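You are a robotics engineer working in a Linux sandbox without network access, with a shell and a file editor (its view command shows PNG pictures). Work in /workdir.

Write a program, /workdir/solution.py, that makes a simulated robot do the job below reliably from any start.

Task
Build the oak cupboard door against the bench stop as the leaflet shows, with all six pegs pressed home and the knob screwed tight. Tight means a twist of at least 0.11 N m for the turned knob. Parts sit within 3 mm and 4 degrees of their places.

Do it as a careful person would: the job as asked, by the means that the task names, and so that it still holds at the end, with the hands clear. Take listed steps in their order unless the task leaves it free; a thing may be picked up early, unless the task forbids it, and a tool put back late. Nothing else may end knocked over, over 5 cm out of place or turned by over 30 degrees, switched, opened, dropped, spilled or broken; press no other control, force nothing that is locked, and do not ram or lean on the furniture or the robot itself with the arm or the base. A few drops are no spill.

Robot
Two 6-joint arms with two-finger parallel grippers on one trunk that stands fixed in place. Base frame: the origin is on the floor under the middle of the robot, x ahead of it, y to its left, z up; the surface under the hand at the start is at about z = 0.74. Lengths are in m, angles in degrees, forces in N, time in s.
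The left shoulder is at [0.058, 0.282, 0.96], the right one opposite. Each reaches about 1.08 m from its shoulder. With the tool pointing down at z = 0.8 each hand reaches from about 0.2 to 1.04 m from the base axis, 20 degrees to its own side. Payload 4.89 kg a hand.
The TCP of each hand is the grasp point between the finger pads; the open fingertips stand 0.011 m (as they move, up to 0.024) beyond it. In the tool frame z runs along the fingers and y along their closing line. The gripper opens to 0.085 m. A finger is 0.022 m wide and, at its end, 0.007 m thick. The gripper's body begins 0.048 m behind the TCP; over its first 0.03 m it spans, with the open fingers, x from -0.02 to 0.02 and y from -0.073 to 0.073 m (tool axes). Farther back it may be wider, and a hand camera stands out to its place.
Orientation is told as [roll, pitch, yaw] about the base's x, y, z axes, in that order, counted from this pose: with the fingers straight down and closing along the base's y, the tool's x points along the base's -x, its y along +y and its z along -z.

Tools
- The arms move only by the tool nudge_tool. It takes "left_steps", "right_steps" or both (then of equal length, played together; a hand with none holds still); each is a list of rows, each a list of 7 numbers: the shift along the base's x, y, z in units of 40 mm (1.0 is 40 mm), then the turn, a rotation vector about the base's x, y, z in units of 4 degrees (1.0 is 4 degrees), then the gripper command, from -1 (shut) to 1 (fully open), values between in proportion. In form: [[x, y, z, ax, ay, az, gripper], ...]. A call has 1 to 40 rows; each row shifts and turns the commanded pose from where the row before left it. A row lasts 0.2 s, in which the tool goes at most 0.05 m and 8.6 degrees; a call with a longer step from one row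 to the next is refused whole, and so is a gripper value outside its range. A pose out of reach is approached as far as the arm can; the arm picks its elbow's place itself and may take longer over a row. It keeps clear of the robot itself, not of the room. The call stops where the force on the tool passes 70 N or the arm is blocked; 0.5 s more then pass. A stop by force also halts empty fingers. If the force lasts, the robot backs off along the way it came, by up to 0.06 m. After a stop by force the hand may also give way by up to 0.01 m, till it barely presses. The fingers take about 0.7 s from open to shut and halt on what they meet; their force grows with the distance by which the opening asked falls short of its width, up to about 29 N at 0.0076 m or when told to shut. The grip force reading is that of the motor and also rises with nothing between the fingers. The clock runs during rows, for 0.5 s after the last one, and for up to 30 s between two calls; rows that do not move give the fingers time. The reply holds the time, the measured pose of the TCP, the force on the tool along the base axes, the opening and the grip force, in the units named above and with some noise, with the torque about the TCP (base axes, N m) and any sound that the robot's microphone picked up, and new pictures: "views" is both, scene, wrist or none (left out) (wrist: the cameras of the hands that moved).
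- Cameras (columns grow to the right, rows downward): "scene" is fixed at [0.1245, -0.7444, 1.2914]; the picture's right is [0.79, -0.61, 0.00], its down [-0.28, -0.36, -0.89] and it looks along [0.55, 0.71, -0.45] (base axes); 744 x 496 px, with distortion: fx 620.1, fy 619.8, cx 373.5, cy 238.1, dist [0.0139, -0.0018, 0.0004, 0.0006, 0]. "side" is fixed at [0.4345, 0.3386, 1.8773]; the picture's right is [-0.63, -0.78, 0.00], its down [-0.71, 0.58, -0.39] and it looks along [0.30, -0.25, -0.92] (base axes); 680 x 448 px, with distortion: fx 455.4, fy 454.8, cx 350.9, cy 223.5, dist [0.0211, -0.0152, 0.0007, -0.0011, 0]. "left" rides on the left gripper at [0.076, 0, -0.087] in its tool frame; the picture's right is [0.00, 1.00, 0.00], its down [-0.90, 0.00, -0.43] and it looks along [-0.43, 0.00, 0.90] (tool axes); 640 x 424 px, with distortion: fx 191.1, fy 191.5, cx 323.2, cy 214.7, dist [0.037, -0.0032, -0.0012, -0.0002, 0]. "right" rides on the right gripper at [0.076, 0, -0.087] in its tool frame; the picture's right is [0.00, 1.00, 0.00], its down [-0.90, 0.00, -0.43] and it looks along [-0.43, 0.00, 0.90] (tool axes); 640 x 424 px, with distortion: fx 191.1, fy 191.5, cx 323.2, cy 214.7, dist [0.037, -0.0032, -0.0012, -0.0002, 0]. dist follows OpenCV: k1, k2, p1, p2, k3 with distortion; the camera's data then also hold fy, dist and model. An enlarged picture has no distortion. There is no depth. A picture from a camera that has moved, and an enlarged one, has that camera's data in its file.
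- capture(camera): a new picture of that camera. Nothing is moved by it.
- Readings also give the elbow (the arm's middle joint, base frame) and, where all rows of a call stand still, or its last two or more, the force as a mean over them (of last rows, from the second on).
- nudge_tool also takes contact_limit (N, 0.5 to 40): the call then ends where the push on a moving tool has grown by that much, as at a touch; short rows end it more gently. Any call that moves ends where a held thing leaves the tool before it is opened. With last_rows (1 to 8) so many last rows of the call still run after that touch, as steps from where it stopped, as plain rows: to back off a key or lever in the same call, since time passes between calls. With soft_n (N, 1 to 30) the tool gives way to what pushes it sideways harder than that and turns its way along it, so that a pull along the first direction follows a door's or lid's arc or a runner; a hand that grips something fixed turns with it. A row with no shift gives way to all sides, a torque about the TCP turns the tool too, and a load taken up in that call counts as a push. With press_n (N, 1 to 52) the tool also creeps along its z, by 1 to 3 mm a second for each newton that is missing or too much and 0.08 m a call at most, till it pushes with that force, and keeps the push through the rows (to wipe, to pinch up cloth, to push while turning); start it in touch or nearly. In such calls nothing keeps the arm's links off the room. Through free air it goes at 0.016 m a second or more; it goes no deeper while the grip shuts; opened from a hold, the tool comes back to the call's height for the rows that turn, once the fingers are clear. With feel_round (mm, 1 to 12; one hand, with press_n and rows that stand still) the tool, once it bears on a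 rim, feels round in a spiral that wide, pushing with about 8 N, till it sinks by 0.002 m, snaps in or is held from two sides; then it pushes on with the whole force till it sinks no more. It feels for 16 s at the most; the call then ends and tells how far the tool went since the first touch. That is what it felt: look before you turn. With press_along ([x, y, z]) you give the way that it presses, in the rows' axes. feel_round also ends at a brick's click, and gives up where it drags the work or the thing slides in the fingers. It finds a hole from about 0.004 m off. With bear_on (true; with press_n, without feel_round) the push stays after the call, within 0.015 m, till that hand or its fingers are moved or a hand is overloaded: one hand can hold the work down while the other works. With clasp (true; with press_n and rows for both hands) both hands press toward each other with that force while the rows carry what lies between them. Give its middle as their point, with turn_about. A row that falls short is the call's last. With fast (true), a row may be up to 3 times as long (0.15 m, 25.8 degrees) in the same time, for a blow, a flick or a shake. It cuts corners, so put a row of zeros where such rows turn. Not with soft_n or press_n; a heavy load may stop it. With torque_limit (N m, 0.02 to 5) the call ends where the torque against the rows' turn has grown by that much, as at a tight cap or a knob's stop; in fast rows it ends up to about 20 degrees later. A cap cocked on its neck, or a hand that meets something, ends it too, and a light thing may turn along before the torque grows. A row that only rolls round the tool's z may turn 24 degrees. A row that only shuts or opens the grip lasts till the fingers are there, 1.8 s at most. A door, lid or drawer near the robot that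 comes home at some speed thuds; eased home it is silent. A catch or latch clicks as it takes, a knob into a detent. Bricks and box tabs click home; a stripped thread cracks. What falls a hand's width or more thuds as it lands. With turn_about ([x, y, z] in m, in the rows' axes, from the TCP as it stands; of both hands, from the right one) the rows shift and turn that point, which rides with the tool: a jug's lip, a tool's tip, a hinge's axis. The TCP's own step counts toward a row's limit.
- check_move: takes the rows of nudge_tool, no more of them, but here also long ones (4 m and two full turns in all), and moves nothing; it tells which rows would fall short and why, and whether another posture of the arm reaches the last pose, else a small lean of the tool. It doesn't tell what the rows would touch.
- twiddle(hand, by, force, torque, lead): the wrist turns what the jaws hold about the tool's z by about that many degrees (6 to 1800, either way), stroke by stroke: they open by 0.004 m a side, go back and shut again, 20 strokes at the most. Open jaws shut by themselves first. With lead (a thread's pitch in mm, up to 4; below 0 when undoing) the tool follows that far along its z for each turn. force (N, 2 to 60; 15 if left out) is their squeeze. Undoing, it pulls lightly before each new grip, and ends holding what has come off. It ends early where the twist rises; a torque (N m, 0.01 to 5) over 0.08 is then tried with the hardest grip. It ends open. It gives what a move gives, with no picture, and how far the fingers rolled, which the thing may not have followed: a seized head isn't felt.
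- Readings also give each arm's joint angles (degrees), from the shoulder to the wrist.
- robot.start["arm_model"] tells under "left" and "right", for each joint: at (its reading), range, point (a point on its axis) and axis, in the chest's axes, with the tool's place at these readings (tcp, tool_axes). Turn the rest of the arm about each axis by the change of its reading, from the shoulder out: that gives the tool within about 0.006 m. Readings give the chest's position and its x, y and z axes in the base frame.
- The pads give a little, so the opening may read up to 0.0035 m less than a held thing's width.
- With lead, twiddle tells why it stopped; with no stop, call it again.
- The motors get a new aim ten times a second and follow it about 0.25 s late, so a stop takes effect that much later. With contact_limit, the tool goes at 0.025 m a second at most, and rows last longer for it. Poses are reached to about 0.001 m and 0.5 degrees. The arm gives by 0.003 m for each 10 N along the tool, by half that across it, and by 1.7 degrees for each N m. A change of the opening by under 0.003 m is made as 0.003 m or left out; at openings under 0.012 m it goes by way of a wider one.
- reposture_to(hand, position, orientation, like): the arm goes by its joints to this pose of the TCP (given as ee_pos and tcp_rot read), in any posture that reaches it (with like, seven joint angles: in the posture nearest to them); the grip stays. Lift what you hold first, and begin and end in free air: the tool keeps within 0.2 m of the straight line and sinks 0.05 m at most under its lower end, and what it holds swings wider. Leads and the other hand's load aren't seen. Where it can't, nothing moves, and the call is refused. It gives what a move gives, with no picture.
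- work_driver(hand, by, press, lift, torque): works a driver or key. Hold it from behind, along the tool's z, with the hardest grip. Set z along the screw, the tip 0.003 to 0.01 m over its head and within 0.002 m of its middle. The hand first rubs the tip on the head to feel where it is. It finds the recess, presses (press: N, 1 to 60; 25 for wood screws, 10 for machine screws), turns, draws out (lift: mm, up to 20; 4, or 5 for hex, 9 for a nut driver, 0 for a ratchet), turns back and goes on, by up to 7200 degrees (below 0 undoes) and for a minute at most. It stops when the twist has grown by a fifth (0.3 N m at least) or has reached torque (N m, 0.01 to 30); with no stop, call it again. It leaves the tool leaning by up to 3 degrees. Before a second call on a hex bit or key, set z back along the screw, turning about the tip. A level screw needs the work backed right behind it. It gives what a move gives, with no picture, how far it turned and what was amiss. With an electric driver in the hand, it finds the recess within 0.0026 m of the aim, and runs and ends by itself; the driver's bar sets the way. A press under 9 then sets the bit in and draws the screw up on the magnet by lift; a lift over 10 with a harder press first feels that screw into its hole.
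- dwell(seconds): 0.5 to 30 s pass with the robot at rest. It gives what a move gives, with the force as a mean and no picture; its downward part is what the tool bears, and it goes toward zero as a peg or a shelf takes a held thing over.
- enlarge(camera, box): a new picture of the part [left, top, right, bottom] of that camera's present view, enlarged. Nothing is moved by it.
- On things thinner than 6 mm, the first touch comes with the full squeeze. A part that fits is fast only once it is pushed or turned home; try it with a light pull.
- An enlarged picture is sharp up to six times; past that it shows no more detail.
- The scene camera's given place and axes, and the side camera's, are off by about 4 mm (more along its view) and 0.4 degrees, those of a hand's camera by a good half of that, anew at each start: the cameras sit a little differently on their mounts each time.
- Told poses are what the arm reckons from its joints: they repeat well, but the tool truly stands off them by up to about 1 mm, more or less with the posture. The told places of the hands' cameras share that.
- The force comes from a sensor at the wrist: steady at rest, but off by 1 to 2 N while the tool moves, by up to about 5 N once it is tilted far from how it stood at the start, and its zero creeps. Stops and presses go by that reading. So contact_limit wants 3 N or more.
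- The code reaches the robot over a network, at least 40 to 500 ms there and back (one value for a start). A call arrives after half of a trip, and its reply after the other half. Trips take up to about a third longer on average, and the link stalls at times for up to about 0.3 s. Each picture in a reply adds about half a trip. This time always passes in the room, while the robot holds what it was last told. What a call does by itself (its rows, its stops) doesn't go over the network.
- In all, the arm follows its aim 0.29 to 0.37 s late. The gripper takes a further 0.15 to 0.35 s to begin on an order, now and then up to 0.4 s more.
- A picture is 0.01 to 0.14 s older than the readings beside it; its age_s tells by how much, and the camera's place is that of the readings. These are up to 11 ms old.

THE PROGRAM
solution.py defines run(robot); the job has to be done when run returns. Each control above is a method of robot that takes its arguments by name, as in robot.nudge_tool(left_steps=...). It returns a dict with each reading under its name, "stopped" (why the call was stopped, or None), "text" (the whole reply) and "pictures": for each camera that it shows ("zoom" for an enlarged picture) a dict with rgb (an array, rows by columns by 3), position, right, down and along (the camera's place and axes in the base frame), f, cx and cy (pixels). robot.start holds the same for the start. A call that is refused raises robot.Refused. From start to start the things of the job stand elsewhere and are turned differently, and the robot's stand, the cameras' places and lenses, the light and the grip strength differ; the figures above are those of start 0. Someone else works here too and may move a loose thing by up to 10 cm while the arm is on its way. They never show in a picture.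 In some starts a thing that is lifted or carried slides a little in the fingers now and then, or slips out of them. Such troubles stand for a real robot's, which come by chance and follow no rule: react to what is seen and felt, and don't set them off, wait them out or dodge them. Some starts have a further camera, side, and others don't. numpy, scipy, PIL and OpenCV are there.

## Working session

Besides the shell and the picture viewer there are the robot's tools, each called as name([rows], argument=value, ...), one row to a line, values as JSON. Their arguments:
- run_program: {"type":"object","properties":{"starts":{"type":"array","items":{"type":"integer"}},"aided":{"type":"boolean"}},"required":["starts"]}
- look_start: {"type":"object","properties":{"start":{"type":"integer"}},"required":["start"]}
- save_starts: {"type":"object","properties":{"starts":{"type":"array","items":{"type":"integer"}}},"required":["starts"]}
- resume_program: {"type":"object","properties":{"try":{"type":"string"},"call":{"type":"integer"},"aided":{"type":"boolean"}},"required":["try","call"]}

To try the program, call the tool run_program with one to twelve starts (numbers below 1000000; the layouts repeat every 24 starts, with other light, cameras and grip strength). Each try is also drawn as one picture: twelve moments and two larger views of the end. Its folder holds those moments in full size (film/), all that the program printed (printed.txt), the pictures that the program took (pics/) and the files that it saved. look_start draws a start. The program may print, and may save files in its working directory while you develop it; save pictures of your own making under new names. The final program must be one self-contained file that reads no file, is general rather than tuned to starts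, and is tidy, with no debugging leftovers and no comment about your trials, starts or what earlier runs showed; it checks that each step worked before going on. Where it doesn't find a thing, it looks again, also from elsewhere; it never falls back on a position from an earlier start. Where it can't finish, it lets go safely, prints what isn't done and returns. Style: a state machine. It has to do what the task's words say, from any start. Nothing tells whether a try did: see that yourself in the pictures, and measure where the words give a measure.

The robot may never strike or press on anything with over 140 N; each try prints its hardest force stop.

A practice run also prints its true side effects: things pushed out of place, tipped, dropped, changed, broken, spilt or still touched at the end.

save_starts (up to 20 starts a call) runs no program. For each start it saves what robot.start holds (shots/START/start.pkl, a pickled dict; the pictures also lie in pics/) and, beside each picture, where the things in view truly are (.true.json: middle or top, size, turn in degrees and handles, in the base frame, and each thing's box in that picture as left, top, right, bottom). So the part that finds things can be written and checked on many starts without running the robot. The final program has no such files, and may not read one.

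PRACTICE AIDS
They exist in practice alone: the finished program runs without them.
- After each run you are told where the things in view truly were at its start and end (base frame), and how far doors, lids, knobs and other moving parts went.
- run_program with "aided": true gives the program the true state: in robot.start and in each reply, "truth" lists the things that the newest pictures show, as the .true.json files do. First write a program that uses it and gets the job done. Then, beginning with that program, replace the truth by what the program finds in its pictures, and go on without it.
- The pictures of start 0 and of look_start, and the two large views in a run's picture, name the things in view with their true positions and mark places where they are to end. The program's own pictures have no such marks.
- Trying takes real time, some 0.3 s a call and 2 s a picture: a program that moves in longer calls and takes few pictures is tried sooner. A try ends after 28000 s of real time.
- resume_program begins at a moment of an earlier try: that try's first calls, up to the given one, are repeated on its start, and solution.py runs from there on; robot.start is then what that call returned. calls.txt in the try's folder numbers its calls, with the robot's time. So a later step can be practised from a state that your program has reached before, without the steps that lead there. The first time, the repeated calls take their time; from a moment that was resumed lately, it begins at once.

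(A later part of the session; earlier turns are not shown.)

```bash
cd /workdir/dev; cat d_scene.py
```

```text
# ------------------------------------------------------------------ the bench and what lies on it
CELL, GRID_START = 0.002, np.array([0.28, -0.85])
GRID = GRID_START + CELL * np.dstack(np.mgrid[:470, :850])


def cells(points):
    """Where the points fall in a map of the bench, as pixels."""
    return ((points[..., :2] - GRID_START) / CELL)[..., ::-1]


def places(pixels):
    return GRID_START + CELL * np.asarray(pixels, float)[..., ::-1]


class Part:
    """A piece of the kit. A rail also knows which of its sides (1 left, -1 right) have a groove."""

    def __init__(self, kind, pose, shape=None):
        self.kind, self.pose, self.shape = kind, pose, shape or SHAPES[kind]
        self.fitted, self.grooves = False, {}

    @property
    def centre(self):
        return self.pose[:3, 3]

    @property
    def points(self):
        return apply(self.pose, self.shape.points)

    @property
    def blocks(self):
        return [Block(self.pose, low, high) for low, high in self.shape.boxes]

    def distance(self, other):
        return min(block.distance(other.points).min() for block in self.blocks)

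    @property
    def askew(self):
        """Whether it is an oak part that does not lie flat on the bench."""
        return isinstance(self.shape, Oak) and (self.shape is not SHAPES[self.kind]
                                                or self.pose[2, 2] < 0.999 or self.centre[2] > BENCH + 0.003)

    @property
    def standing(self):
        """Whether it is a peg or the knob with its foot down."""
        return isinstance(self.shape, Turned) and self.pose[2, 0] < -0.9

    @contextlib.contextmanager
    def supposed_at(self, pose):
        home, self.pose = self.pose, pose
        try:
            yield
        finally:
            self.pose = home

    def stands_at(self, point):
        return self.standing and length((self.centre - point)[:2]) < 0.005

    @property
    def shown(self):
        """Its shape as a camera sees it: a standing peg has its stem in a hole."""
        return PEG_HEAD if self.kind == "peg" and self.standing else self.shape

    @property
    def freedom(self):
        """The ways in which a closer look may correct its pose."""
        return ANY_WAY if self.askew else STANDING if self.standing else LEVEL


def peg_holes(stile):
    return [apply(stile.pose, (k * PITCH, HOLE_IN - WIDTH / 2, THICK)) for k in (0, 1, -1)]


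def knob_seat(stile):
    """Where the middle of the knob's head belongs."""
    return apply(stile.pose, (STUD_AT, 0, THICK + SHAPES["knob"].foot))


class Scene:
    """What is known of the bench. The door's frame lies in the middle of the hinge stile's
    mortise face, with its x towards the stop."""

    def __init__(self):
        self.parts = []
        self.doubted = []                   # places where a close look did not find the part expected
        self.hinge = self.stop = self.bench = self.sheet = self.sheet_wide = None

    @property
    def door(self):
        return self.hinge.pose @ flat(0, -WIDTH / 2, 90, 0)

    def on_door(self, x, y, yaw=0.0):
        return self.door @ flat(x, y, yaw, 0)

    def in_door(self, pose):
        """The x, y and yaw of a pose in the door's frame."""
        local = inverse(self.door) @ pose
        return local[0, 3], local[1, 3], yaw_of(local)

    def loose(self, *kinds):
        return [p for p in self.parts if not p.fitted and p.kind in (kinds or KIT.keys() - {"rack"})]

    def fitted(self, kind):
        return [p for p in self.parts if p.fitted and p.kind == kind]

    def missing(self):
        return collections.Counter(KIT) - collections.Counter(p.kind for p in self.parts)

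    def has_room_for(self, part):
        """Whether one of its kind is missing, and no known part of its material lies in its place."""
        spine = apply(part.pose, part.shape.core * (1, 1, 0.5))
        return self.missing()[part.kind] > 0 and not any(
            block.distance(spine).min() < -0.002
            for other in self.parts if other.shape.material == part.shape.material for block in other.blocks)

    @property
    def closing(self):
        """The closing stile, once it is fitted."""
        return next((stile for stile in self.fitted("stile") if stile is not self.hinge), None)

    def in_sockets(self):
        """The pegs and the knob that might stand in the rack, in the stiles' holes or on the stud."""
        holes = [apply(rack.pose, (u, v, 0.032)) for rack in self.loose("rack") for u, v in RACK_HOLES]
        holes += [hole + 0.012 * UP for stile in self.fitted("stile") for hole in peg_holes(stile)]
        studs = [knob_seat(self.closing) + 0.003 * UP] if self.closing else []
        return [Part("peg", upright(hole)) for hole in holes] + [Part("knob", upright(stud)) for stud in studs]

    def tenon_places(self):
        """The y of each fitted rail's free tenon, in the door's frame."""
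        tips = [apply(inverse(self.door) @ rail.pose, [(-0.075, 0, 0), (0.075, 0, 0)]) for rail in self.fitted("rail")]
        return [min(pair.tolist())[1] for pair in tips]

    def uncovered(self, part):
        """An oak part's shape, less the edges that lie inside other parts."""
        shape = copy.copy(part.shape)
        points = apply(part.pose, shape.edges.points)
        shape.edges = shape.edges.where(np.min([b.distance(points) for b in self.blocks(part)], 0) > -0.001)
        return shape

    def refit(self, views):
        """Measures the hinge stile, which takes the whole door along, and then the parts that
        have some play against it: the closing stile or, before that is on, the rails."""
        fit = Fit(views, self.hinge.shape, self.hinge.pose, 0.004)
        if fit.share() > 0.35:
            change = fit.pose @ inverse(self.hinge.pose)
            for part in self.parts:
                if part.fitted:
                    part.pose = change @ part.pose
        for part in [self.closing] if self.closing else self.fitted("rail"):
            fit = Fit(views, self.uncovered(part), part.pose, 0.003, (0.001, 0.002, 0, 0, 0, 2))
            if fit.share() > 0.35:
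                part.pose = fit.pose

    @property
    def stop_blocks(self):
        if self.stop is None:
            return []
        return [Block(self.stop, (x, y, 0), (0.058, y + wide, 0.017))
                for x, y, wide in ((WIDTH, -0.168, 0.336), (0.003, -0.168, 0.022), (0.003, 0.146, 0.022))]

    @property
    def leaflet(self):
        return Block(self.sheet, (0, -self.sheet_wide / 2, 0), (0.15, self.sheet_wide / 2, SHEET_HIGH))

    def blocks(self, *without):
        return self.stop_blocks + [b for p in self.parts if p not in without for b in p.blocks]

    def heights(self, *without):
        """A map of how high things stand over the bench."""
        heights = np.zeros(GRID.shape[:2], np.float32)
        for corners in sorted((b.corners for b in self.blocks(*without)), key=lambda c: c[:, 2].max()):
            paint(heights, cells(corners), corners[:, 2].max() - BENCH)
        return heights

    def from_edge(self, points):
        """How far the points lie inside the bench's edge."""
        return np.minimum(points[..., :2] - self.bench[0], self.bench[1] - points[..., :2]).min(-1)

    def behind_leaflet(self, eye, points):
        local, eye = apply(inverse(self.sheet), points), apply(inverse(self.sheet), eye)
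        share = -eye[0] / np.maximum(local[..., :1] - eye[0], 1e-6)
        crossing = eye + share * (local - eye)
        return ((local[..., 0] > -0.004) & (np.abs(crossing[..., 1]) < self.sheet_wide / 2 + 0.008)
                & (crossing[..., 2] < SHEET_HIGH))


class Survey:
    """Pictures of the whole bench, and the search for the parts in them."""

    def __init__(self, scene, views):
        self.scene, self.views = scene, views
        self.chance = np.random.default_rng()

    def find_fixtures(self):
        """Learns the bench's colour and outline, and where the leaflet stands."""
        probes = cloud((0.55, -0.5, BENCH), (0.9, 0.5, BENCH), 0.01)[None]
        for hand in {view.hand for view in self.views}:
            seen = [(view, view.project(probes)) for view in self.views if view.hand is hand]
            hand.bench_tint = np.median(np.concatenate([sample(v.tint, p)[v.inside(p)] for v, p in seen]), 0)
            hand.bench_light = np.median(np.concatenate([sample(v.rgb, p)[v.inside(p)] for v, p in seen])[:, 1])
        self.scene.sheet = None
        bench = self.blobs(self.mosaic([v.materials["bench"] for v in self.views], BENCH) > 0.5, 7)
        if not bench:
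            raise Trouble("the bench was not seen")
        profiles = [np.unique(coordinate, return_counts=True) for coordinate in bench[0].T]
        self.scene.bench = np.transpose([at[count > 0.4 * count.max()][[0, -1]] for at, count in profiles])
        paper = self.mosaic([v.materials["paper"] for v in self.views], BENCH) > 0.5
        sheet = self.blobs(paper & (self.scene.from_edge(GRID) > 0), 1)
        if not sheet:
            raise Trouble("the leaflet was not seen")
        corners = cv2.approxPolyDP(cv2.convexHull(sheet[0].astype(np.float32)), 0.006, True)[:, 0]
        start, end = max(zip(corners, np.roll(corners, -1, 0)), key=lambda side: side[0][1] - side[1][1])
        self.scene.sheet_wide = max(float(length(end - start)), 0.41)
        self.scene.sheet = (flat(*(start + end) / 2, bearing(end - start) + 90)
                            @ frame(axes=turn((0, SHEET_LEAN, 0))))

    def sees(self, view, points):
        """The points' pixels, and a weight that favours a steep and free line of sight."""
        pixels = view.project(points)
        weight = view.inside(pixels) * unit(view.eye - points)[..., 2] ** 4
        if self.scene.sheet is not None:
            weight[weight > 0] *= ~self.scene.behind_leaflet(view.eye, points[weight > 0])
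        return pixels, weight

    def mosaic(self, images, z):
        """A map of the images' mean, for things at the height z."""
        points = np.dstack([GRID, np.full(GRID.shape[:2], z)])
        total, weights = 0.0, 1e-9
        for view, image in zip(self.views, images):
            band = np.abs(GRID[0, :, 1] - view.eye[1]) < 0.45
            pixels, weight = np.zeros(GRID.shape), np.zeros(GRID.shape[:2])
            pixels[:, band], weight[:, band] = self.sees(view, points[:, band])
            total, weights = total + weight * sample(image, pixels), weights + weight
        return total / weights

    @staticmethod
    def blobs(mask, least_width):
        """The places of each patch of a map, the largest first."""
        mask = cv2.morphologyEx(mask.astype(np.uint8), cv2.MORPH_OPEN, np.ones((least_width,) * 2, np.uint8))
        count, labels, stats, _ = cv2.connectedComponentsWithStats(mask, connectivity=4)
        order = sorted(range(1, count), key=lambda k: -stats[k, cv2.CC_STAT_AREA])
        return [GRID[labels == k] for k in order if stats[k, cv2.CC_STAT_AREA] >= 20]

    def unexplained(self, view, material):
        """The view's mask of a material, less the parts that are known already."""
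        mask = view.materials[material].copy()
        for part in self.scene.parts:
            if part.shape.material == material:
                for block in part.blocks:
                    block.half += 0.002
                    paint(mask, view.project(block.corners), 0)
        return mask

    def leftovers(self, material):
        z, level, width = (TOP, 0.5, 5) if material == "oak" else (BENCH + 0.011, 0.35, 2)
        layer = self.mosaic([self.unexplained(view, material) for view in self.views], z)
        return self.blobs((layer > level) & (self.scene.from_edge(GRID) > 0.012), width)

    def views_of(self, point, obstacles=()):
        """The best views of a point that the obstacles do not hide."""
        def weight(view):
            ray = point + np.linspace(0.008, 0.05, 15)[:, None] * unit(view.eye - point)
            return (self.sees(view, point[None])[1][0] * view.inside(view.project(point), 12)
                    * all(block.distance(ray).min() > 0 for block in obstacles))

        weights = [weight(view) for view in self.views]
        return [self.views[k] for k in np.argsort(weights)[::-1][:4] if weights[k] > 0]

    def weigh(self, part, reach=0.006, spread=None):
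        """Moves a guessed part onto the pictures; tells how well it matches, from 0 to 1."""
        material = part.shape.material
        views = self.views_of(part.centre, [
            block for other in self.scene.parts if material == "walnut" != other.shape.material
            for block in other.blocks if block.distance(part.centre) < 0.03])

        def colour_share(mask_of):
            core = apply(part.pose, part.shown.core)[None]
            return np.mean([sample(mask_of(view), view.project(core)).mean() for view in views])

        if not views or colour_share(lambda view: view.materials[material]) < 0.3:
            return 0.0
        fit = Fit(views, part.shown, part.pose, reach, spread or part.freedom)
        part.pose = fit.pose
        doubt = 0.15 * sum(length(place - part.centre) < 0.01 for place in self.scene.doubted)
        if material == "walnut":
            return min(fit.share(), colour_share(lambda view: self.unexplained(view, material))) - doubt
        return 0.56 * fit.share("left", "right") + 0.28 * fit.share("front", "back") + 0.16 * max(
            fit.share("hole"), fit.share("front", "back") * (part.kind != "stile")) - doubt

    def accept(self, guesses, least=0.6, most=math.inf, **options):
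        """Adds the guessed parts that match well enough, the best first; tells how many."""
        scored = [(self.weigh(part, **options), part) for part in guesses if self.scene.missing()[part.kind]]
        count = 0
        for score, part in sorted(scored, key=lambda pair: -pair[0]):
            if score >= least and count < most and self.scene.has_room_for(part):
                self.scene.parts.append(part)
                count += 1
        return count

    def guesses(self, blob, material):
        """Parts that might lie squarely where the patch is."""
        middle, size, yaw = cv2.minAreaRect(blob.astype(np.float32))
        yaw += 90 * (size[1] > size[0])
        if material == "oak":
            for kind in ("stile", "rack", "rail", "board"):
                shape = SHAPES[kind]
                if (shape.body - 0.02 < max(size) < np.ptp(shape.points[:, 0]) + 0.02
                        and abs(min(size) - shape.width) < 0.014):
                    spare = (max(size) - shape.body) / 2
                    for shift in (0, spare, -spare) if abs(spare) > 0.005 else (0,):
                        yield from (Part(kind, flat(*(middle + shift * heading(yaw)[:2]), yaw + flip))
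                                    for flip in (0, 180)[:1 + (kind == "stile")])
        else:
            yield Part("knob", upright((*middle, BENCH + SHAPES["knob"].foot)))
            for way in (yaw, yaw + 180):
                yield Part("peg", flat(*(middle - 0.008 * heading(way)[:2]), way, BENCH + SHAPES["peg"].width / 2))

    def hunt(self, kind, shape, seeds):
        """Guesses for a part that lies any way on top of the known things, by a narrowing random search."""
        heights = cv2.erode(self.scene.heights(), np.ones((2, 2), np.uint8))
        rim = shape.rim.where(slice(None, None, len(shape.rim.points) // 36))
        views = self.views_of(np.array([*seeds.mean(0), TOP]))[:3]
        images = [np.log(view.red + 10) if shape.material == "oak" else view.redness / 300 for view in views]
        size = np.ptp(shape.points[:, 0])
        scatter = np.array([0.003, 0.003, 0.4 / size, 0.3 / size, 7 * (shape.material == "oak")])

        def posed(tries):
            axes = Rotation.from_euler("ZYX", tries[:, 2:], degrees=True).as_matrix()
            origins = np.c_[tries[:, :2], np.zeros(len(tries))]
            body = origins[:, None] + shape.points[::3] @ axes.transpose(0, 2, 1)
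            origins[:, 2] = BENCH + (sample(heights, cells(body)) - body[..., 2]).max(1)
            return origins, axes

        def scores(tries, gap):
            (origins, axes), total = posed(tries), np.zeros(len(tries))
            inner, outer = (origins[:, None] + (rim.points + k * gap * rim.normals) @ axes.transpose(0, 2, 1)
                            for k in (-1, 1))
            for view, image in zip(views, images):
                within, beyond = view.project(inner), view.project(outer)
                step = np.clip(sample(image, within) - sample(image, beyond), -0.1, 0.25)
                total += (step * sample(view.materials[shape.material], within)).mean(1)
            return total

        count = 30000
        tries = np.c_[self.chance.choice(seeds, count) + self.chance.normal(0, size / 8, (count, 2)),
                      self.chance.uniform(-180, 180, count),
                      self.chance.normal(0, (min(1.1 / size, 18), 2 * scatter[4]), (count, 2))
                      * (self.chance.random((count, 2)) < 0.5)]
        for share in (1, 0.7, 0.5, 0.35, 0.25, 0.15, 0.1):
            best = tries[np.argsort(-scores(tries, max(min(0.006, size / 10) * share, 0.0012)))[:int(300 * share)]]
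            tries = np.r_[best, self.chance.choice(best, 4000) + self.chance.normal(0, share * scatter, (4000, 5))]
        return [Part(kind, frame(origin, axes), shape) for origin, axes in zip(*posed(best[::10]))]

    def search(self, kind, lost_at):
        """Looks for a part that stands on end, leans on others or lies on top of them."""
        regions = self.leftovers(SHAPES[kind].material)[:4]
        if lost_at is not None and SHAPES[kind].material == "oak":
            near = (length(GRID - lost_at[:2]) < 0.1) & (self.scene.heights() > 0)
            regions += [GRID[near]] * 3 if near.any() else []
        for seeds in regions:
            guesses = [guess for shape in (SHAPES[kind], ON_EDGE.get(kind)) if shape
                       for guess in self.hunt(kind, shape, seeds)]
            if isinstance(SHAPES[kind], Turned):
                guesses += [Part(kind, frame((*seeds.mean(0), BENCH + z), turn((0, pitch, 0))))
                            for z, pitch in ((-SHAPES[kind].crown, -90), (SHAPES[kind].foot, 90))]
            if self.accept(guesses, 0.58, 1, reach=0.003, spread=ANY_WAY):
                return True
        return False

    def find_parts(self, material, earlier):
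        """Finds the parts that lie squarely on the bench, or where they were before."""
        self.accept([guess for blob in self.leftovers(material) for guess in self.guesses(blob, material)]
                    + [part for part in earlier if part.shape.material == material])

    def find_stiles(self):
        """A first search, before the cameras are calibrated; the hinge stile is the farther one."""
        self.scene.parts = []
        for blob in self.leftovers("oak"):
            self.scene.parts += [guess for guess in self.guesses(blob, "oak") if guess.kind == "stile"][:1]
        if len(self.scene.parts) != 2:
            raise Trouble("the two stiles were not found")
        hinge = max(self.scene.parts, key=lambda part: part.centre[0])
        hinge.pose, hinge.fitted = flat(*hinge.centre[:2], wrap(yaw_of(hinge.pose) + 90, 180) - 90), True
        self.scene.hinge = hinge

    def find_all(self, lost_at):
        """Replaces the scene's loose parts by those that the pictures show."""
        scene = self.scene
        earlier = [p for p in scene.parts if not p.fitted]
        scene.parts = [p for p in scene.parts if p.fitted]
        scene.refit(self.views_of(apply(scene.door, (-0.04, 0, THICK))))
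        self.find_parts("oak", earlier)
        self.accept(scene.in_sockets(), 0.2, reach=0.002)
        self.find_parts("walnut", earlier)
        for kind in KIT:
            while scene.missing()[kind] and self.search(kind, lost_at):
                pass
        for rail, old in itertools.product(scene.loose("rail"), earlier):
            if old.kind == "rail" and length(old.centre - rail.centre) < 0.005 and not rail.askew:
                same_way = rail.pose[:3, 0] @ old.pose[:3, 0]
                if abs(same_way) > 0.99:
                    rail.grooves = {side * round(same_way): seen for side, seen in old.grooves.items()}
```

```bash
cd /workdir/dev; cat f_skills.py
```

```text
# ------------------------------------------------------------------ what the hands do
class Eyes:
    """Getting about, and looking."""

    def __init__(self, robot, scene, planner):
        self.robot, self.scene, self.planner, self.hands = robot, scene, planner, planner.hands
        self.holding = None                 # the grip, while a hand holds a part
        self.last_aim = None                # the hand and the aim of the latest errand

    def go(self, hand, aim, gap=FULL_GAP):
        """Parks the other hand and takes this one, with what it holds, to the aim."""
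        self.park(*(other for other in self.hands if other is not hand))
        if self.holding:
            grip = self.holding
            hand.travel(self.planner.route(hand, aim, grip.width, grip.part, grip.held), 0.0)
        else:
            hand.travel(self.planner.route(hand, aim, gap), gap)

    def park(self, *hands):
        for hand in hands:
            if not hand.parked:
                hand.travel(self.planner.route(hand, hand.parking, min(hand.opening, FULL_GAP)), FULL_GAP)

    def move_both(self, aims):
        rows = [hand.rows([aim], 0.22) for hand, aim in zip(self.hands, aims)]
        rows = [r + hand.still(max(map(len, rows)) + 2 - len(r)) for hand, r in zip(self.hands, rows)]
        reply = self.robot.nudge_tool(left_steps=rows[0], right_steps=rows[1], views="none")
        if any([hand.note(reply, r) for hand, r in zip(self.hands, rows)]):
            raise Trouble(reply["stopped"])

    def survey(self, shift):
        """Pictures of the whole bench from above the leaflet's height; the shift varies the viewpoints."""
        rows, views = [(0.6, 1.0, 0), (0.77, 1.0, 0), (0.89, 1.04, 12)], []
        for hand in self.hands:
            hand.opening = FULL_GAP
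        for ys, order in (((0.14, -0.45), rows), ((0.45, -0.14), rows[::-1])):
            for x, z, tilt in order:
                self.move_both([Aim((x - abs(shift) / 2, y + shift, z), 0, tilt) for y in ys])
                views += [hand.enlarge((140, 0, 500, 238)) for hand in self.hands]
        self.move_both([hand.parking for hand in self.hands])
        return Survey(self.scene, views)

    def view_from(self, eyes, targets, yaw=None, hands=None):
        """Takes a camera to the first of the eyes that it can reach; gives its hand, or None."""
        for eye in eyes:
            hand, aim = self.planner.viewpoint(eye, targets, yaw, hands)
            if hand:
                self.last_aim = hand, aim
                self.go(hand, aim)
                return hand
        return None

    def view_door(self, x, y, hands=None):
        """A picture of the door, with its hinge stile, from above a point of it."""
        targets = apply(self.scene.door, [(x, y, THICK), (WIDTH, y, THICK)])
        eyes = [targets[0] + (-back, 0, 0.2) for back in (0, 0.03, -0.04, 0.06, -0.08, 0.1, 0.15)]
        hand = self.view_from(eyes, targets, yaw_of(self.scene.door), hands)
        if not hand:
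            raise Trouble("no hand gets over the door")
        return hand.look(apply(self.scene.door, cloud((min(x, 0) - 0.1, -0.16, 0), (0.05, 0.16, THICK), math.inf)))

    def calibrate(self, hand, stile):
        """Views the stile with the wrist turned and tilted in several ways."""
        aims, blocks = [], self.scene.blocks()
        for way in range(0, 360, 90):
            stations = [(0.17, 0, 0.11), (0.25, -25, 0.06), (0.18, 20, 0.17)]
            for height, tilt, back in stations[:2] if way % 180 else stations:
                eye = apply(stile.pose, (-back * heading(way)[0], 0, height))
                aim = hand.aim_for(Aim.placing(CAMERA_ON_TOOL[:3, 3], eye, yaw_of(stile.pose) + way, tilt).pose)
                if hand.slack(aim) > 0 and self.planner.room(hand, aim, FULL_GAP, blocks) > 0.01:
                    aims.append(aim)
        views = []
        for aim in sorted(aims, key=lambda a: round(a.yaw)):
            self.go(hand, aim)
            views.append(hand.look_at(stile))
        hand.mount, hand.offset = np.zeros(6), np.zeros(3)
        fits = [(calibrate(hand, views, stile.shape, stile.pose @ flat(0, 0, flip, 0)), hand.mount)
                for flip in (0, 180) if len(views) >= 4]
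        fit, hand.mount = max(fits, key=lambda pair: pair[0].share("hole"), default=(None, np.zeros(6)))
        if not fit or min(fit.share("hole"), fit.share("left", "right")) < 0.6:
            hand.mount = np.zeros(6)
            raise Trouble(f"the {hand.name} camera could not be calibrated")
        hand.offset[2] = BENCH - fit.pose[2, 3]
        stile.pose = flat(*fit.pose[:2, 3], yaw_of(fit.pose))

    def locate_hinge(self, hand):
        """Where this hand sees the hinge stile."""
        hinge = self.scene.hinge
        fit = Fit([self.view_door(WIDTH / 2, 0.04 * hand.side, [hand])], hinge.shape, hinge.pose, 0.008)
        if fit.share() < 0.45:
            raise Trouble("the hinge stile is not where it was")
        return fit.pose

    def measure(self, hand, part):
        """Corrects the part's pose by a close look."""
        view = hand.look_at(part)
        fit = Fit([view], part.shown, part.pose, 0.006, part.freedom)
        redness = np.median(sample(view.redness, view.project(apply(fit.pose, part.shown.core))[None]))
        marks = max(map(fit.share, ("front", "back", "hole", "head")))
        least = 0.55 if isinstance(part.shape, Oak) and not part.askew else 0.45
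        if redness < part.shape.least_redness or min(fit.share(), marks) < least:
            self.scene.doubted.append(part.centre)
            raise Trouble(f"the {part.kind} is not where it was")
        part.pose = fit.pose

    def sees_groove(self, rail, side):
        """Whether that side of the rail has a groove: going down its face, a dark slot is
        followed by a lit lip. None if no camera gets a view of it."""
        eyes = [apply(rail.pose, (along, side * out, up))
                for out, up in ((0.13, 0.175), (0.11, 0.19), (0.17, 0.22)) for along in (0, -0.06, 0.06)]
        hand = self.view_from(eyes, apply(rail.pose, [(0, 0, THICK)]))
        if not hand:
            return None
        view = hand.look_at(rail)
        if Fit([view], rail.shape, rail.pose, 0.004).share() < 0.4:
            raise Trouble("the rail is not where it was")
        along, height = np.meshgrid(np.arange(-0.05, 0.05, 0.001), np.arange(0.03, -0.008, -0.0005))
        face = apply(rail.pose, np.dstack([along, np.full_like(along, side * WIDTH / 2), height]))
        strips = np.median(sample(view.red, view.project(face)).reshape(len(face), 10, -1), 2)
        rises = []
        for profile in strips.T:
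            top = np.argmax(profile[:32] - profile[3:35]) + 2
            below = profile[top + 8:top + 34]
            darkest = np.minimum.accumulate(below)
            rises.append(((below - darkest) / (below + darkest + 10)).max())
        return bool(np.median(rises) > 0.1)

    def inspect(self, part, seat):
        """Measures the door from above, and counts the part as fitted if it lies in its seat."""
        scene = self.scene
        view = self.view_door(seat[0] - 0.025 * (part.kind == "rail"), 0.4 * seat[1])
        scene.refit([view])
        hidden_ends, lengthwise = part.kind == "board", part.kind != "rail"
        fit = Fit([view], scene.uncovered(part), part.pose, 0.004,
                  (0.01, 0.01 * (not hidden_ends), 0, 0, 0, 5), scene.door[:3, :3])
        x, y, yaw = scene.in_door(fit.pose)
        if max(fit.share("left"), fit.share("right")) < 0.5:
            raise Trouble(f"the {part.kind} was not seen in the door")
        part.pose = fit.pose
        if abs(x - seat[0]) > HOME_WITHIN or abs(y - seat[1]) > 0.003 * (1 + lengthwise) or abs(wrap(yaw - seat[2])) > 2.5:
            raise Trouble(f"the {part.kind} is not home")
        part.fitted = True


class Hands(Eyes):
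    """Handling the parts; each skill raises Trouble when its check fails."""

    def reach(self, grip):
        """Brings the open fingers round the part, after a closer look at it."""
        hand, part = grip.hand, grip.part
        self.last_aim = hand, grip.aim
        there = hand.aim.near(grip.aim, 0.008, 6) and hand.opening > grip.width + 0.005
        if not there:
            self.go(hand, grip.aim.raised(HOVER), grip.gap)
        self.measure(hand, part)
        aim = Aim.of(part.pose @ inverse(grip.held), grip.aim.yaw)
        if not aim.near(grip.aim, 0.012, 10):
            raise Trouble(f"the {part.kind} has moved")
        on_floor = part.kind == "peg" and abs(part.pose[2, 0]) < 0.8
        path = [aim.raised(HOVER - 0.01)] * (not there) + [aim.raised(-0.003 * on_floor)]
        touched = hand.feel(*path, limit=4)
        short = hand.aim.point[2] - aim.point[2]
        if touched and short > (0.007 if part.askew else 0.003):
            raise Trouble(f"something is in the way of the fingers at the {part.kind}")
        if on_floor:
            rise = (short + 0.001) * touched
            part.pose = frame(rise * UP) @ part.pose
            hand.move(aim.raised(rise), still=2)

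    def take(self, grip):
        """Grips the part; gives the grip as it turned out."""
        hand, part = grip.hand, grip.part
        self.reach(grip)
        hand.set_gap(0.0)
        if abs(hand.gap - grip.width) > 0.003:
            hand.set_gap(grip.gap)
            raise Trouble(f"the fingers missed the {part.kind}")
        x, _, z = apply(inverse(hand.pose), part.centre)
        self.holding = grip._replace(held=frame((x, grip.held[1, 3], z), grip.held[:3, :3]))
        return self.holding

    def release(self):
        grip, self.holding = self.holding, None
        grip.part.pose = grip.hand.pose @ grip.held
        grip.hand.set_gap(grip.gap)

    def fetch(self, carry, hover):
        """Takes the part to a little above its goal; gives the aim that brings it there."""
        grip = self.take(carry.grip)
        aim = Aim.of(carry.goal @ inverse(grip.held), carry.aim.yaw)
        self.go(grip.hand, aim.raised(hover))
        self.last_aim = grip.hand, aim
        if grip.hand.gap < grip.width - 0.006:
            raise Trouble(f"the {grip.part.kind} has slipped out")
        return aim

    def lay(self, carry):
        """Lays the part on the bench."""
        hand, part = carry.grip.hand, carry.grip.part
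        aim = self.fetch(carry, 0.03)
        if not hand.feel(aim.raised(-0.004), limit=4):
            hand.feel(aim.raised(-0.02), limit=4)
        if hand.aim.point[2] - aim.point[2] > 0.01:
            raise Trouble(f"the {part.kind} did not come down on the bench")
        self.release()
        if part.shape in ON_EDGE.values():
            hand.set_gap(0.04)
            raise Trouble(f"the {part.kind} was tipped onto its face and has to be looked for")
        part.pose = frame((*part.centre[:2], carry.goal[2, 3]), carry.goal[:3, :3])
        self.measure(hand, part)

    def shove(self, part, stroke):
        """Pushes a part into the open; where it ends has to be seen anew."""
        self.last_aim = stroke.hand, stroke.aim
        self.go(stroke.hand, stroke.aim.raised(0.03), 0.0)
        if not stroke.hand.feel(stroke.aim, limit=4):
            stroke.hand.feel(stroke.end, limit=8)
            stroke.hand.move(stroke.hand.aim.moved(-0.006 * unit(stroke.shift)), speed=0.05)
            part.pose = frame(stroke.shift) @ part.pose
        raise Trouble(f"the {part.kind} was pushed aside and has to be looked for")

    def let_go(self):
        """Puts down what is held, on free bench if it is in the air, and parks both hands."""
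        grip = self.holding
        if grip and grip.hand.gap > 0.006:
            hand, part = grip.hand, grip.part
            part.pose = hand.pose @ grip.held
            if part.points[:, 2].min() > BENCH + 0.003:
                aim = self.planner.put_down(grip._replace(aim=hand.aim))
                if aim:
                    self.go(hand, aim.raised(0.03))
                hand.feel(hand.aim.raised(-0.1), limit=4)
            self.release()
        self.holding = None
        self.park(*self.hands)

    def slide(self, part, seat, entry, end):
        """Slides the part along its lane to x = end, feeling for the opening that it meets at x = entry."""
        scene, (_, y, yaw) = self.scene, seat
        grips = [grip for grip in self.planner.grips(part) if part.kind == "rail" or abs(grip.aim.tilt) < 5]
        carry = self.planner.carry(grips, [scene.on_door(end, y, yaw)])
        if not carry:
            raise Trouble(f"no hand can slide the {part.kind}")
        grip = self.take(carry.grip)
        hand, x = grip.hand, scene.in_door(part.pose)[0]

        def aim(depth, aside):
            return Aim.of(scene.on_door(depth, y + aside, yaw) @ inverse(grip.held), carry.aim.yaw).raised(0.0003)

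        for aside in (0, 0.0015, -0.0015, 0.003, -0.003):
            if x < entry + 0.005:
                hand.move(aim(min(x, entry - 0.004), aside), speed=0.04, still=2)
            hand.feel(aim(end + 0.004 * (end == seat[0]), aside), limit=10)
            x = scene.in_door(hand.pose @ grip.held)[0]
            if x > entry + 0.005:
                break
        self.release()
        part.pose = flat(*part.centre[:2], yaw_of(part.pose))
        if x <= entry + 0.005:
            raise Trouble(f"the {part.kind} does not enter")

    def push(self, part, seat, gap):
        """Pushes the part towards the stop with the edges of both fingers, until it bears."""
        scene, x = self.scene, self.scene.in_door(part.pose)[0]
        edge, travel = (-FINGER_WIDE / 2, 0, finger_tip(gap)), seat[0] - x
        options = [(Aim.placing(edge, apply(scene.door, (seat[0] - WIDTH / 2, seat[1], 0.004 + 0.022 * heading(tilt)[1])),
                                yaw_of(scene.door), tilt).pose, 0.004 * tilt) for tilt in (0, 15, 25)]
        hand, home = self.planner.choose(options, gap, part)
        if not hand:
            raise Trouble(f"no hand can push the {part.kind}")
        self.last_aim, ahead = (hand, home), scene.door[:3, 0]
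        behind = home.moved(-(travel + 0.007) * ahead)
        self.go(hand, behind.raised(0.03), gap)
        if hand.feel(behind, limit=4):
            raise Trouble(f"something is in the way behind the {part.kind}")
        for force in (12, 30):
            hand.feel(home.moved(0.0012 * force * ahead), limit=force)
            short = (home.point - hand.aim.point) @ ahead
            if short < 0.0012:
                break
        part.pose = frame((travel - short) * ahead) @ part.pose
        hand.move(hand.aim.moved(-0.004 * ahead), speed=0.05, still=0)

    def push_along(self, stile, side, beyond):
        """Pushes the closing stile by its end on that side until it is level with the hinge stile."""
        door = self.scene.door
        ahead = -side * door[:3, 1]
        end = apply(door, (STILE_SEAT[0], side * (STILE_LEN / 2 - beyond), 0.008))
        options = [(Aim.placing((edge * FINGER_WIDE / 2, 0, finger_tip(0.0)), end, bearing(-edge * ahead), 0, lean).pose,
                    0.004 * abs(lean)) for edge in (-1, 1) for lean in (0, -15, 15)]
        hand, home = self.planner.choose(options, 0.0, stile)
        if not hand:
            raise Trouble("no hand gets at the end of the stile")
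        self.last_aim, behind = (hand, home), home.moved(-0.014 * ahead)
        self.go(hand, behind.raised(0.03), 0.0)
        if hand.feel(behind, limit=4):
            raise Trouble("something is in the way at the end of the stile")
        hand.feel(home, limit=15)
        hand.move(behind, speed=0.05, still=0)

    def straighten(self, rail, y):
        """Pinches a pegged rail's free tenon, which brings it to y."""
        point, yaw = apply(self.scene.door, (-RAIL_BODY - 0.018, y, 0.003)), yaw_of(self.scene.door)
        hand, aim = self.planner.choose([(Aim.touching(point, TENON_WIDE, yaw, 0).pose, 0)], 0.036, rail)
        if not hand:
            raise Trouble("no hand can straighten the rail")
        self.go(hand, aim.raised(0.03), 0.036)
        if hand.feel(aim, limit=4):
            raise Trouble("something is in the way at the tenon")
        hand.set_gap(0.0)
        hand.set_gap(0.036)

    def hover_over(self, carry, stile, height, most_turn):
        """Brings a peg or the knob over its goal on the stile; gives the aim for that goal. The
        arm's errors change with its posture, so both are measured from the very posture of the work."""
        aim = self.fetch(carry, height)
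        hand, part = self.holding.hand, self.holding.part
        part.pose = hand.pose @ self.holding.held
        view, axes = hand.look_at(part), hand.pose[:3, :3]
        fits = [Fit([view], IN_HAND[part.kind], nudged(part.pose, np.array([0, 0, 0, 0, twist, 0]), axes),
                    0.005, IN_FINGERS, axes) for twist in (0, 10, -10)]
        held = max(fits, key=lambda fit: fit.share() + 0.08 * (fit is fits[0]))
        slid = np.subtract(*(apply(pose, (part.shape.foot, 0, 0)) for pose in (held.pose, part.pose)))
        turned = math.degrees(math.acos(min(held.pose[:3, 0] @ part.pose[:3, 0], 1)))
        if held.share() < 0.6 or turned > most_turn or length(slid) > 0.007:
            raise Trouble(f"the {part.kind} has slid in the fingers")
        seen = Fit([hand.look_at(stile)], stile.shape, stile.pose, 0.004, (0.003, 0.003, 0.002, 0, 0, 0.5))
        if seen.share() < 0.45:
            raise Trouble("the stile is not where it was")
        # One picture tells little of small errors, so these are followed only in part.
        slid[:2] *= 1 if length(slid[:2]) > 0.004 else 0.3
        goal = carry.goal[:3, 3]
        error = np.clip((apply(seen.pose @ inverse(stile.pose), goal) - goal) * (0.5, 0.5, 0), -0.001, 0.001)
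        self.holding = self.holding._replace(held=inverse(hand.pose) @ frame(slid - error) @ part.pose)
        return aim.moved(error - slid)

    @staticmethod
    def find_way_in(hand, aim, enough, step):
        """Lowers a held thing to the aim, and then at spots round it, until it gets within enough of
        the aim's height, or nearly so and clearly deeper than at the other spots."""
        def probe(along, across):
            shifted = aim.moved(step * (along * heading(aim.yaw) + across * heading(aim.yaw + 90)))
            hand.move(shifted.raised(0.009), speed=0.05, still=2)
            hand.feel(shifted, limit=4)
            return hand.aim.point[2] - aim.point[2]

        heights = {}
        for spot in sorted(itertools.product(range(-3, 4), range(-2, 3)), key=lambda s: math.hypot(*s))[:23]:
            heights[spot] = probe(*spot)
            deep = np.clip(np.median(list(heights.values())) - 0.0015, enough, enough + 0.001)
            lowest = min(heights, key=heights.get)
            if lowest != spot and heights[lowest] < deep:
                heights[lowest] = probe(*lowest)
            if heights[lowest] < deep:
                return
        raise Trouble("the way in was not found")

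    def stand_peg(self, carry, stile, depth):
        """Stands a peg in its hole, about that deep."""
        hand = carry.grip.hand
        aim = self.hover_over(carry, stile, depth + 0.012, 9)
        self.find_way_in(hand, aim.raised(depth - 0.006), 0.0025, 0.0018)
        try:
            hand.feel(Aim((*hand.aim.point[:2], aim.point[2]), *aim.angles), limit=18)
        finally:                            # it sticks in its hole, and would lift the door
            self.release()

    def touch_crown(self, part, point):
        """Lowers the shut fingertips onto a peg or the knob, whose crown belongs at the point."""
        options = [(Aim.touching(point, 0.0, yaw, tilt).pose, 0.01 * tilt)
                   for yaw in range(0, 360, 20) for tilt in (0, 15, 30)]
        hand, home = self.planner.choose(options, 0.0, part)
        if not hand:
            raise Trouble(f"no hand gets over the {part.kind}")
        self.last_aim = hand, home
        self.go(hand, home.raised(0.028), 0.0)
        if not hand.feel(home.raised(-0.007), limit=4) or not -0.003 < hand.aim.point[2] - home.point[2] < 0.017:
            self.scene.doubted.append(part.centre)
            raise Trouble(f"the {part.kind} does not stand in its place")
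        return hand, home

    def press_peg(self, peg, hole):
        """Presses the peg home; its snap and the height of its crown tell that it is."""
        hand, home = self.touch_crown(peg, (*hole[:2], PEG_HOME))
        for beyond in (0.009, 0.014, 0.018):    # the arm gives, so this sets the force
            hand.play(hand.rows([home.raised(-beyond)], 0.012) + hand.still(2), contact_limit=35)
            proud, snapped = hand.aim.point[2] - home.point[2], hand.heard_snap
            if snapped:
                break
        hand.move(home.raised(0.035), speed=0.1)
        peg.pose = upright((*hole[:2], PEG_HOME + proud + peg.shape.crown))
        if abs(proud) > (0.003 if snapped else 0.0016):
            raise Trouble("the peg does not go home")
        peg.fitted = True

    def start_knob(self, carry, stile):
        """Sets the knob on its stud and gives it a first turn."""
        hand, knob = carry.grip.hand, carry.grip.part
        aim = self.hover_over(carry, stile, 0.02, 5)
        self.find_way_in(hand, aim.raised(0.003), 0.0044, 0.0012)
        pressed = hand.aim.raised(-0.002)
        try:
            hand.play(hand.rows([pressed, Aim(pressed.point, pressed.yaw - FIRST_TURN)], 0.1), torque_limit=0.15)
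        finally:                            # once it may be on its thread, it must not be carried off
            self.release()
        knob.pose = upright(knob.centre)

    def tighten(self, knob):
        """Screws the knob on for some turns; tells whether it has become tight."""
        grips = [grip for grip in self.planner.grips(knob) if abs(grip.aim.tilt) < 1]
        if not grips:
            raise Trouble("no hand gets at the knob")
        hand = grips[0].hand
        self.reach(grips[0])
        reply = self.robot.twiddle(hand=hand.name, by=1800, force=15, torque=0.18, lead=1000 * THREAD_LEAD)
        stopped = hand.note(reply)
        hand.opening = hand.gap
        knob.pose = upright(knob.centre - THREAD_LEAD * reply.get("fingers rolled", 0) / 360 * UP)
        if stopped and "torque asked for" not in stopped:
            raise Trouble(stopped)
        return bool(stopped)

    def check_knob_down(self, knob, seat):
        """Feels the knob's height, since a thread that binds halfway is hard to turn as well."""
        hand, home = self.touch_crown(knob, (*knob.centre[:2], seat[2] - knob.shape.crown))
        proud = hand.aim.point[2] - home.point[2]
        hand.move(home.raised(0.035), speed=0.1)
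        knob.pose = upright((*knob.centre[:2], seat[2] + proud))
        if proud > 0.0025:
            raise Trouble("the knob binds before it is down")
        knob.fitted = True
```

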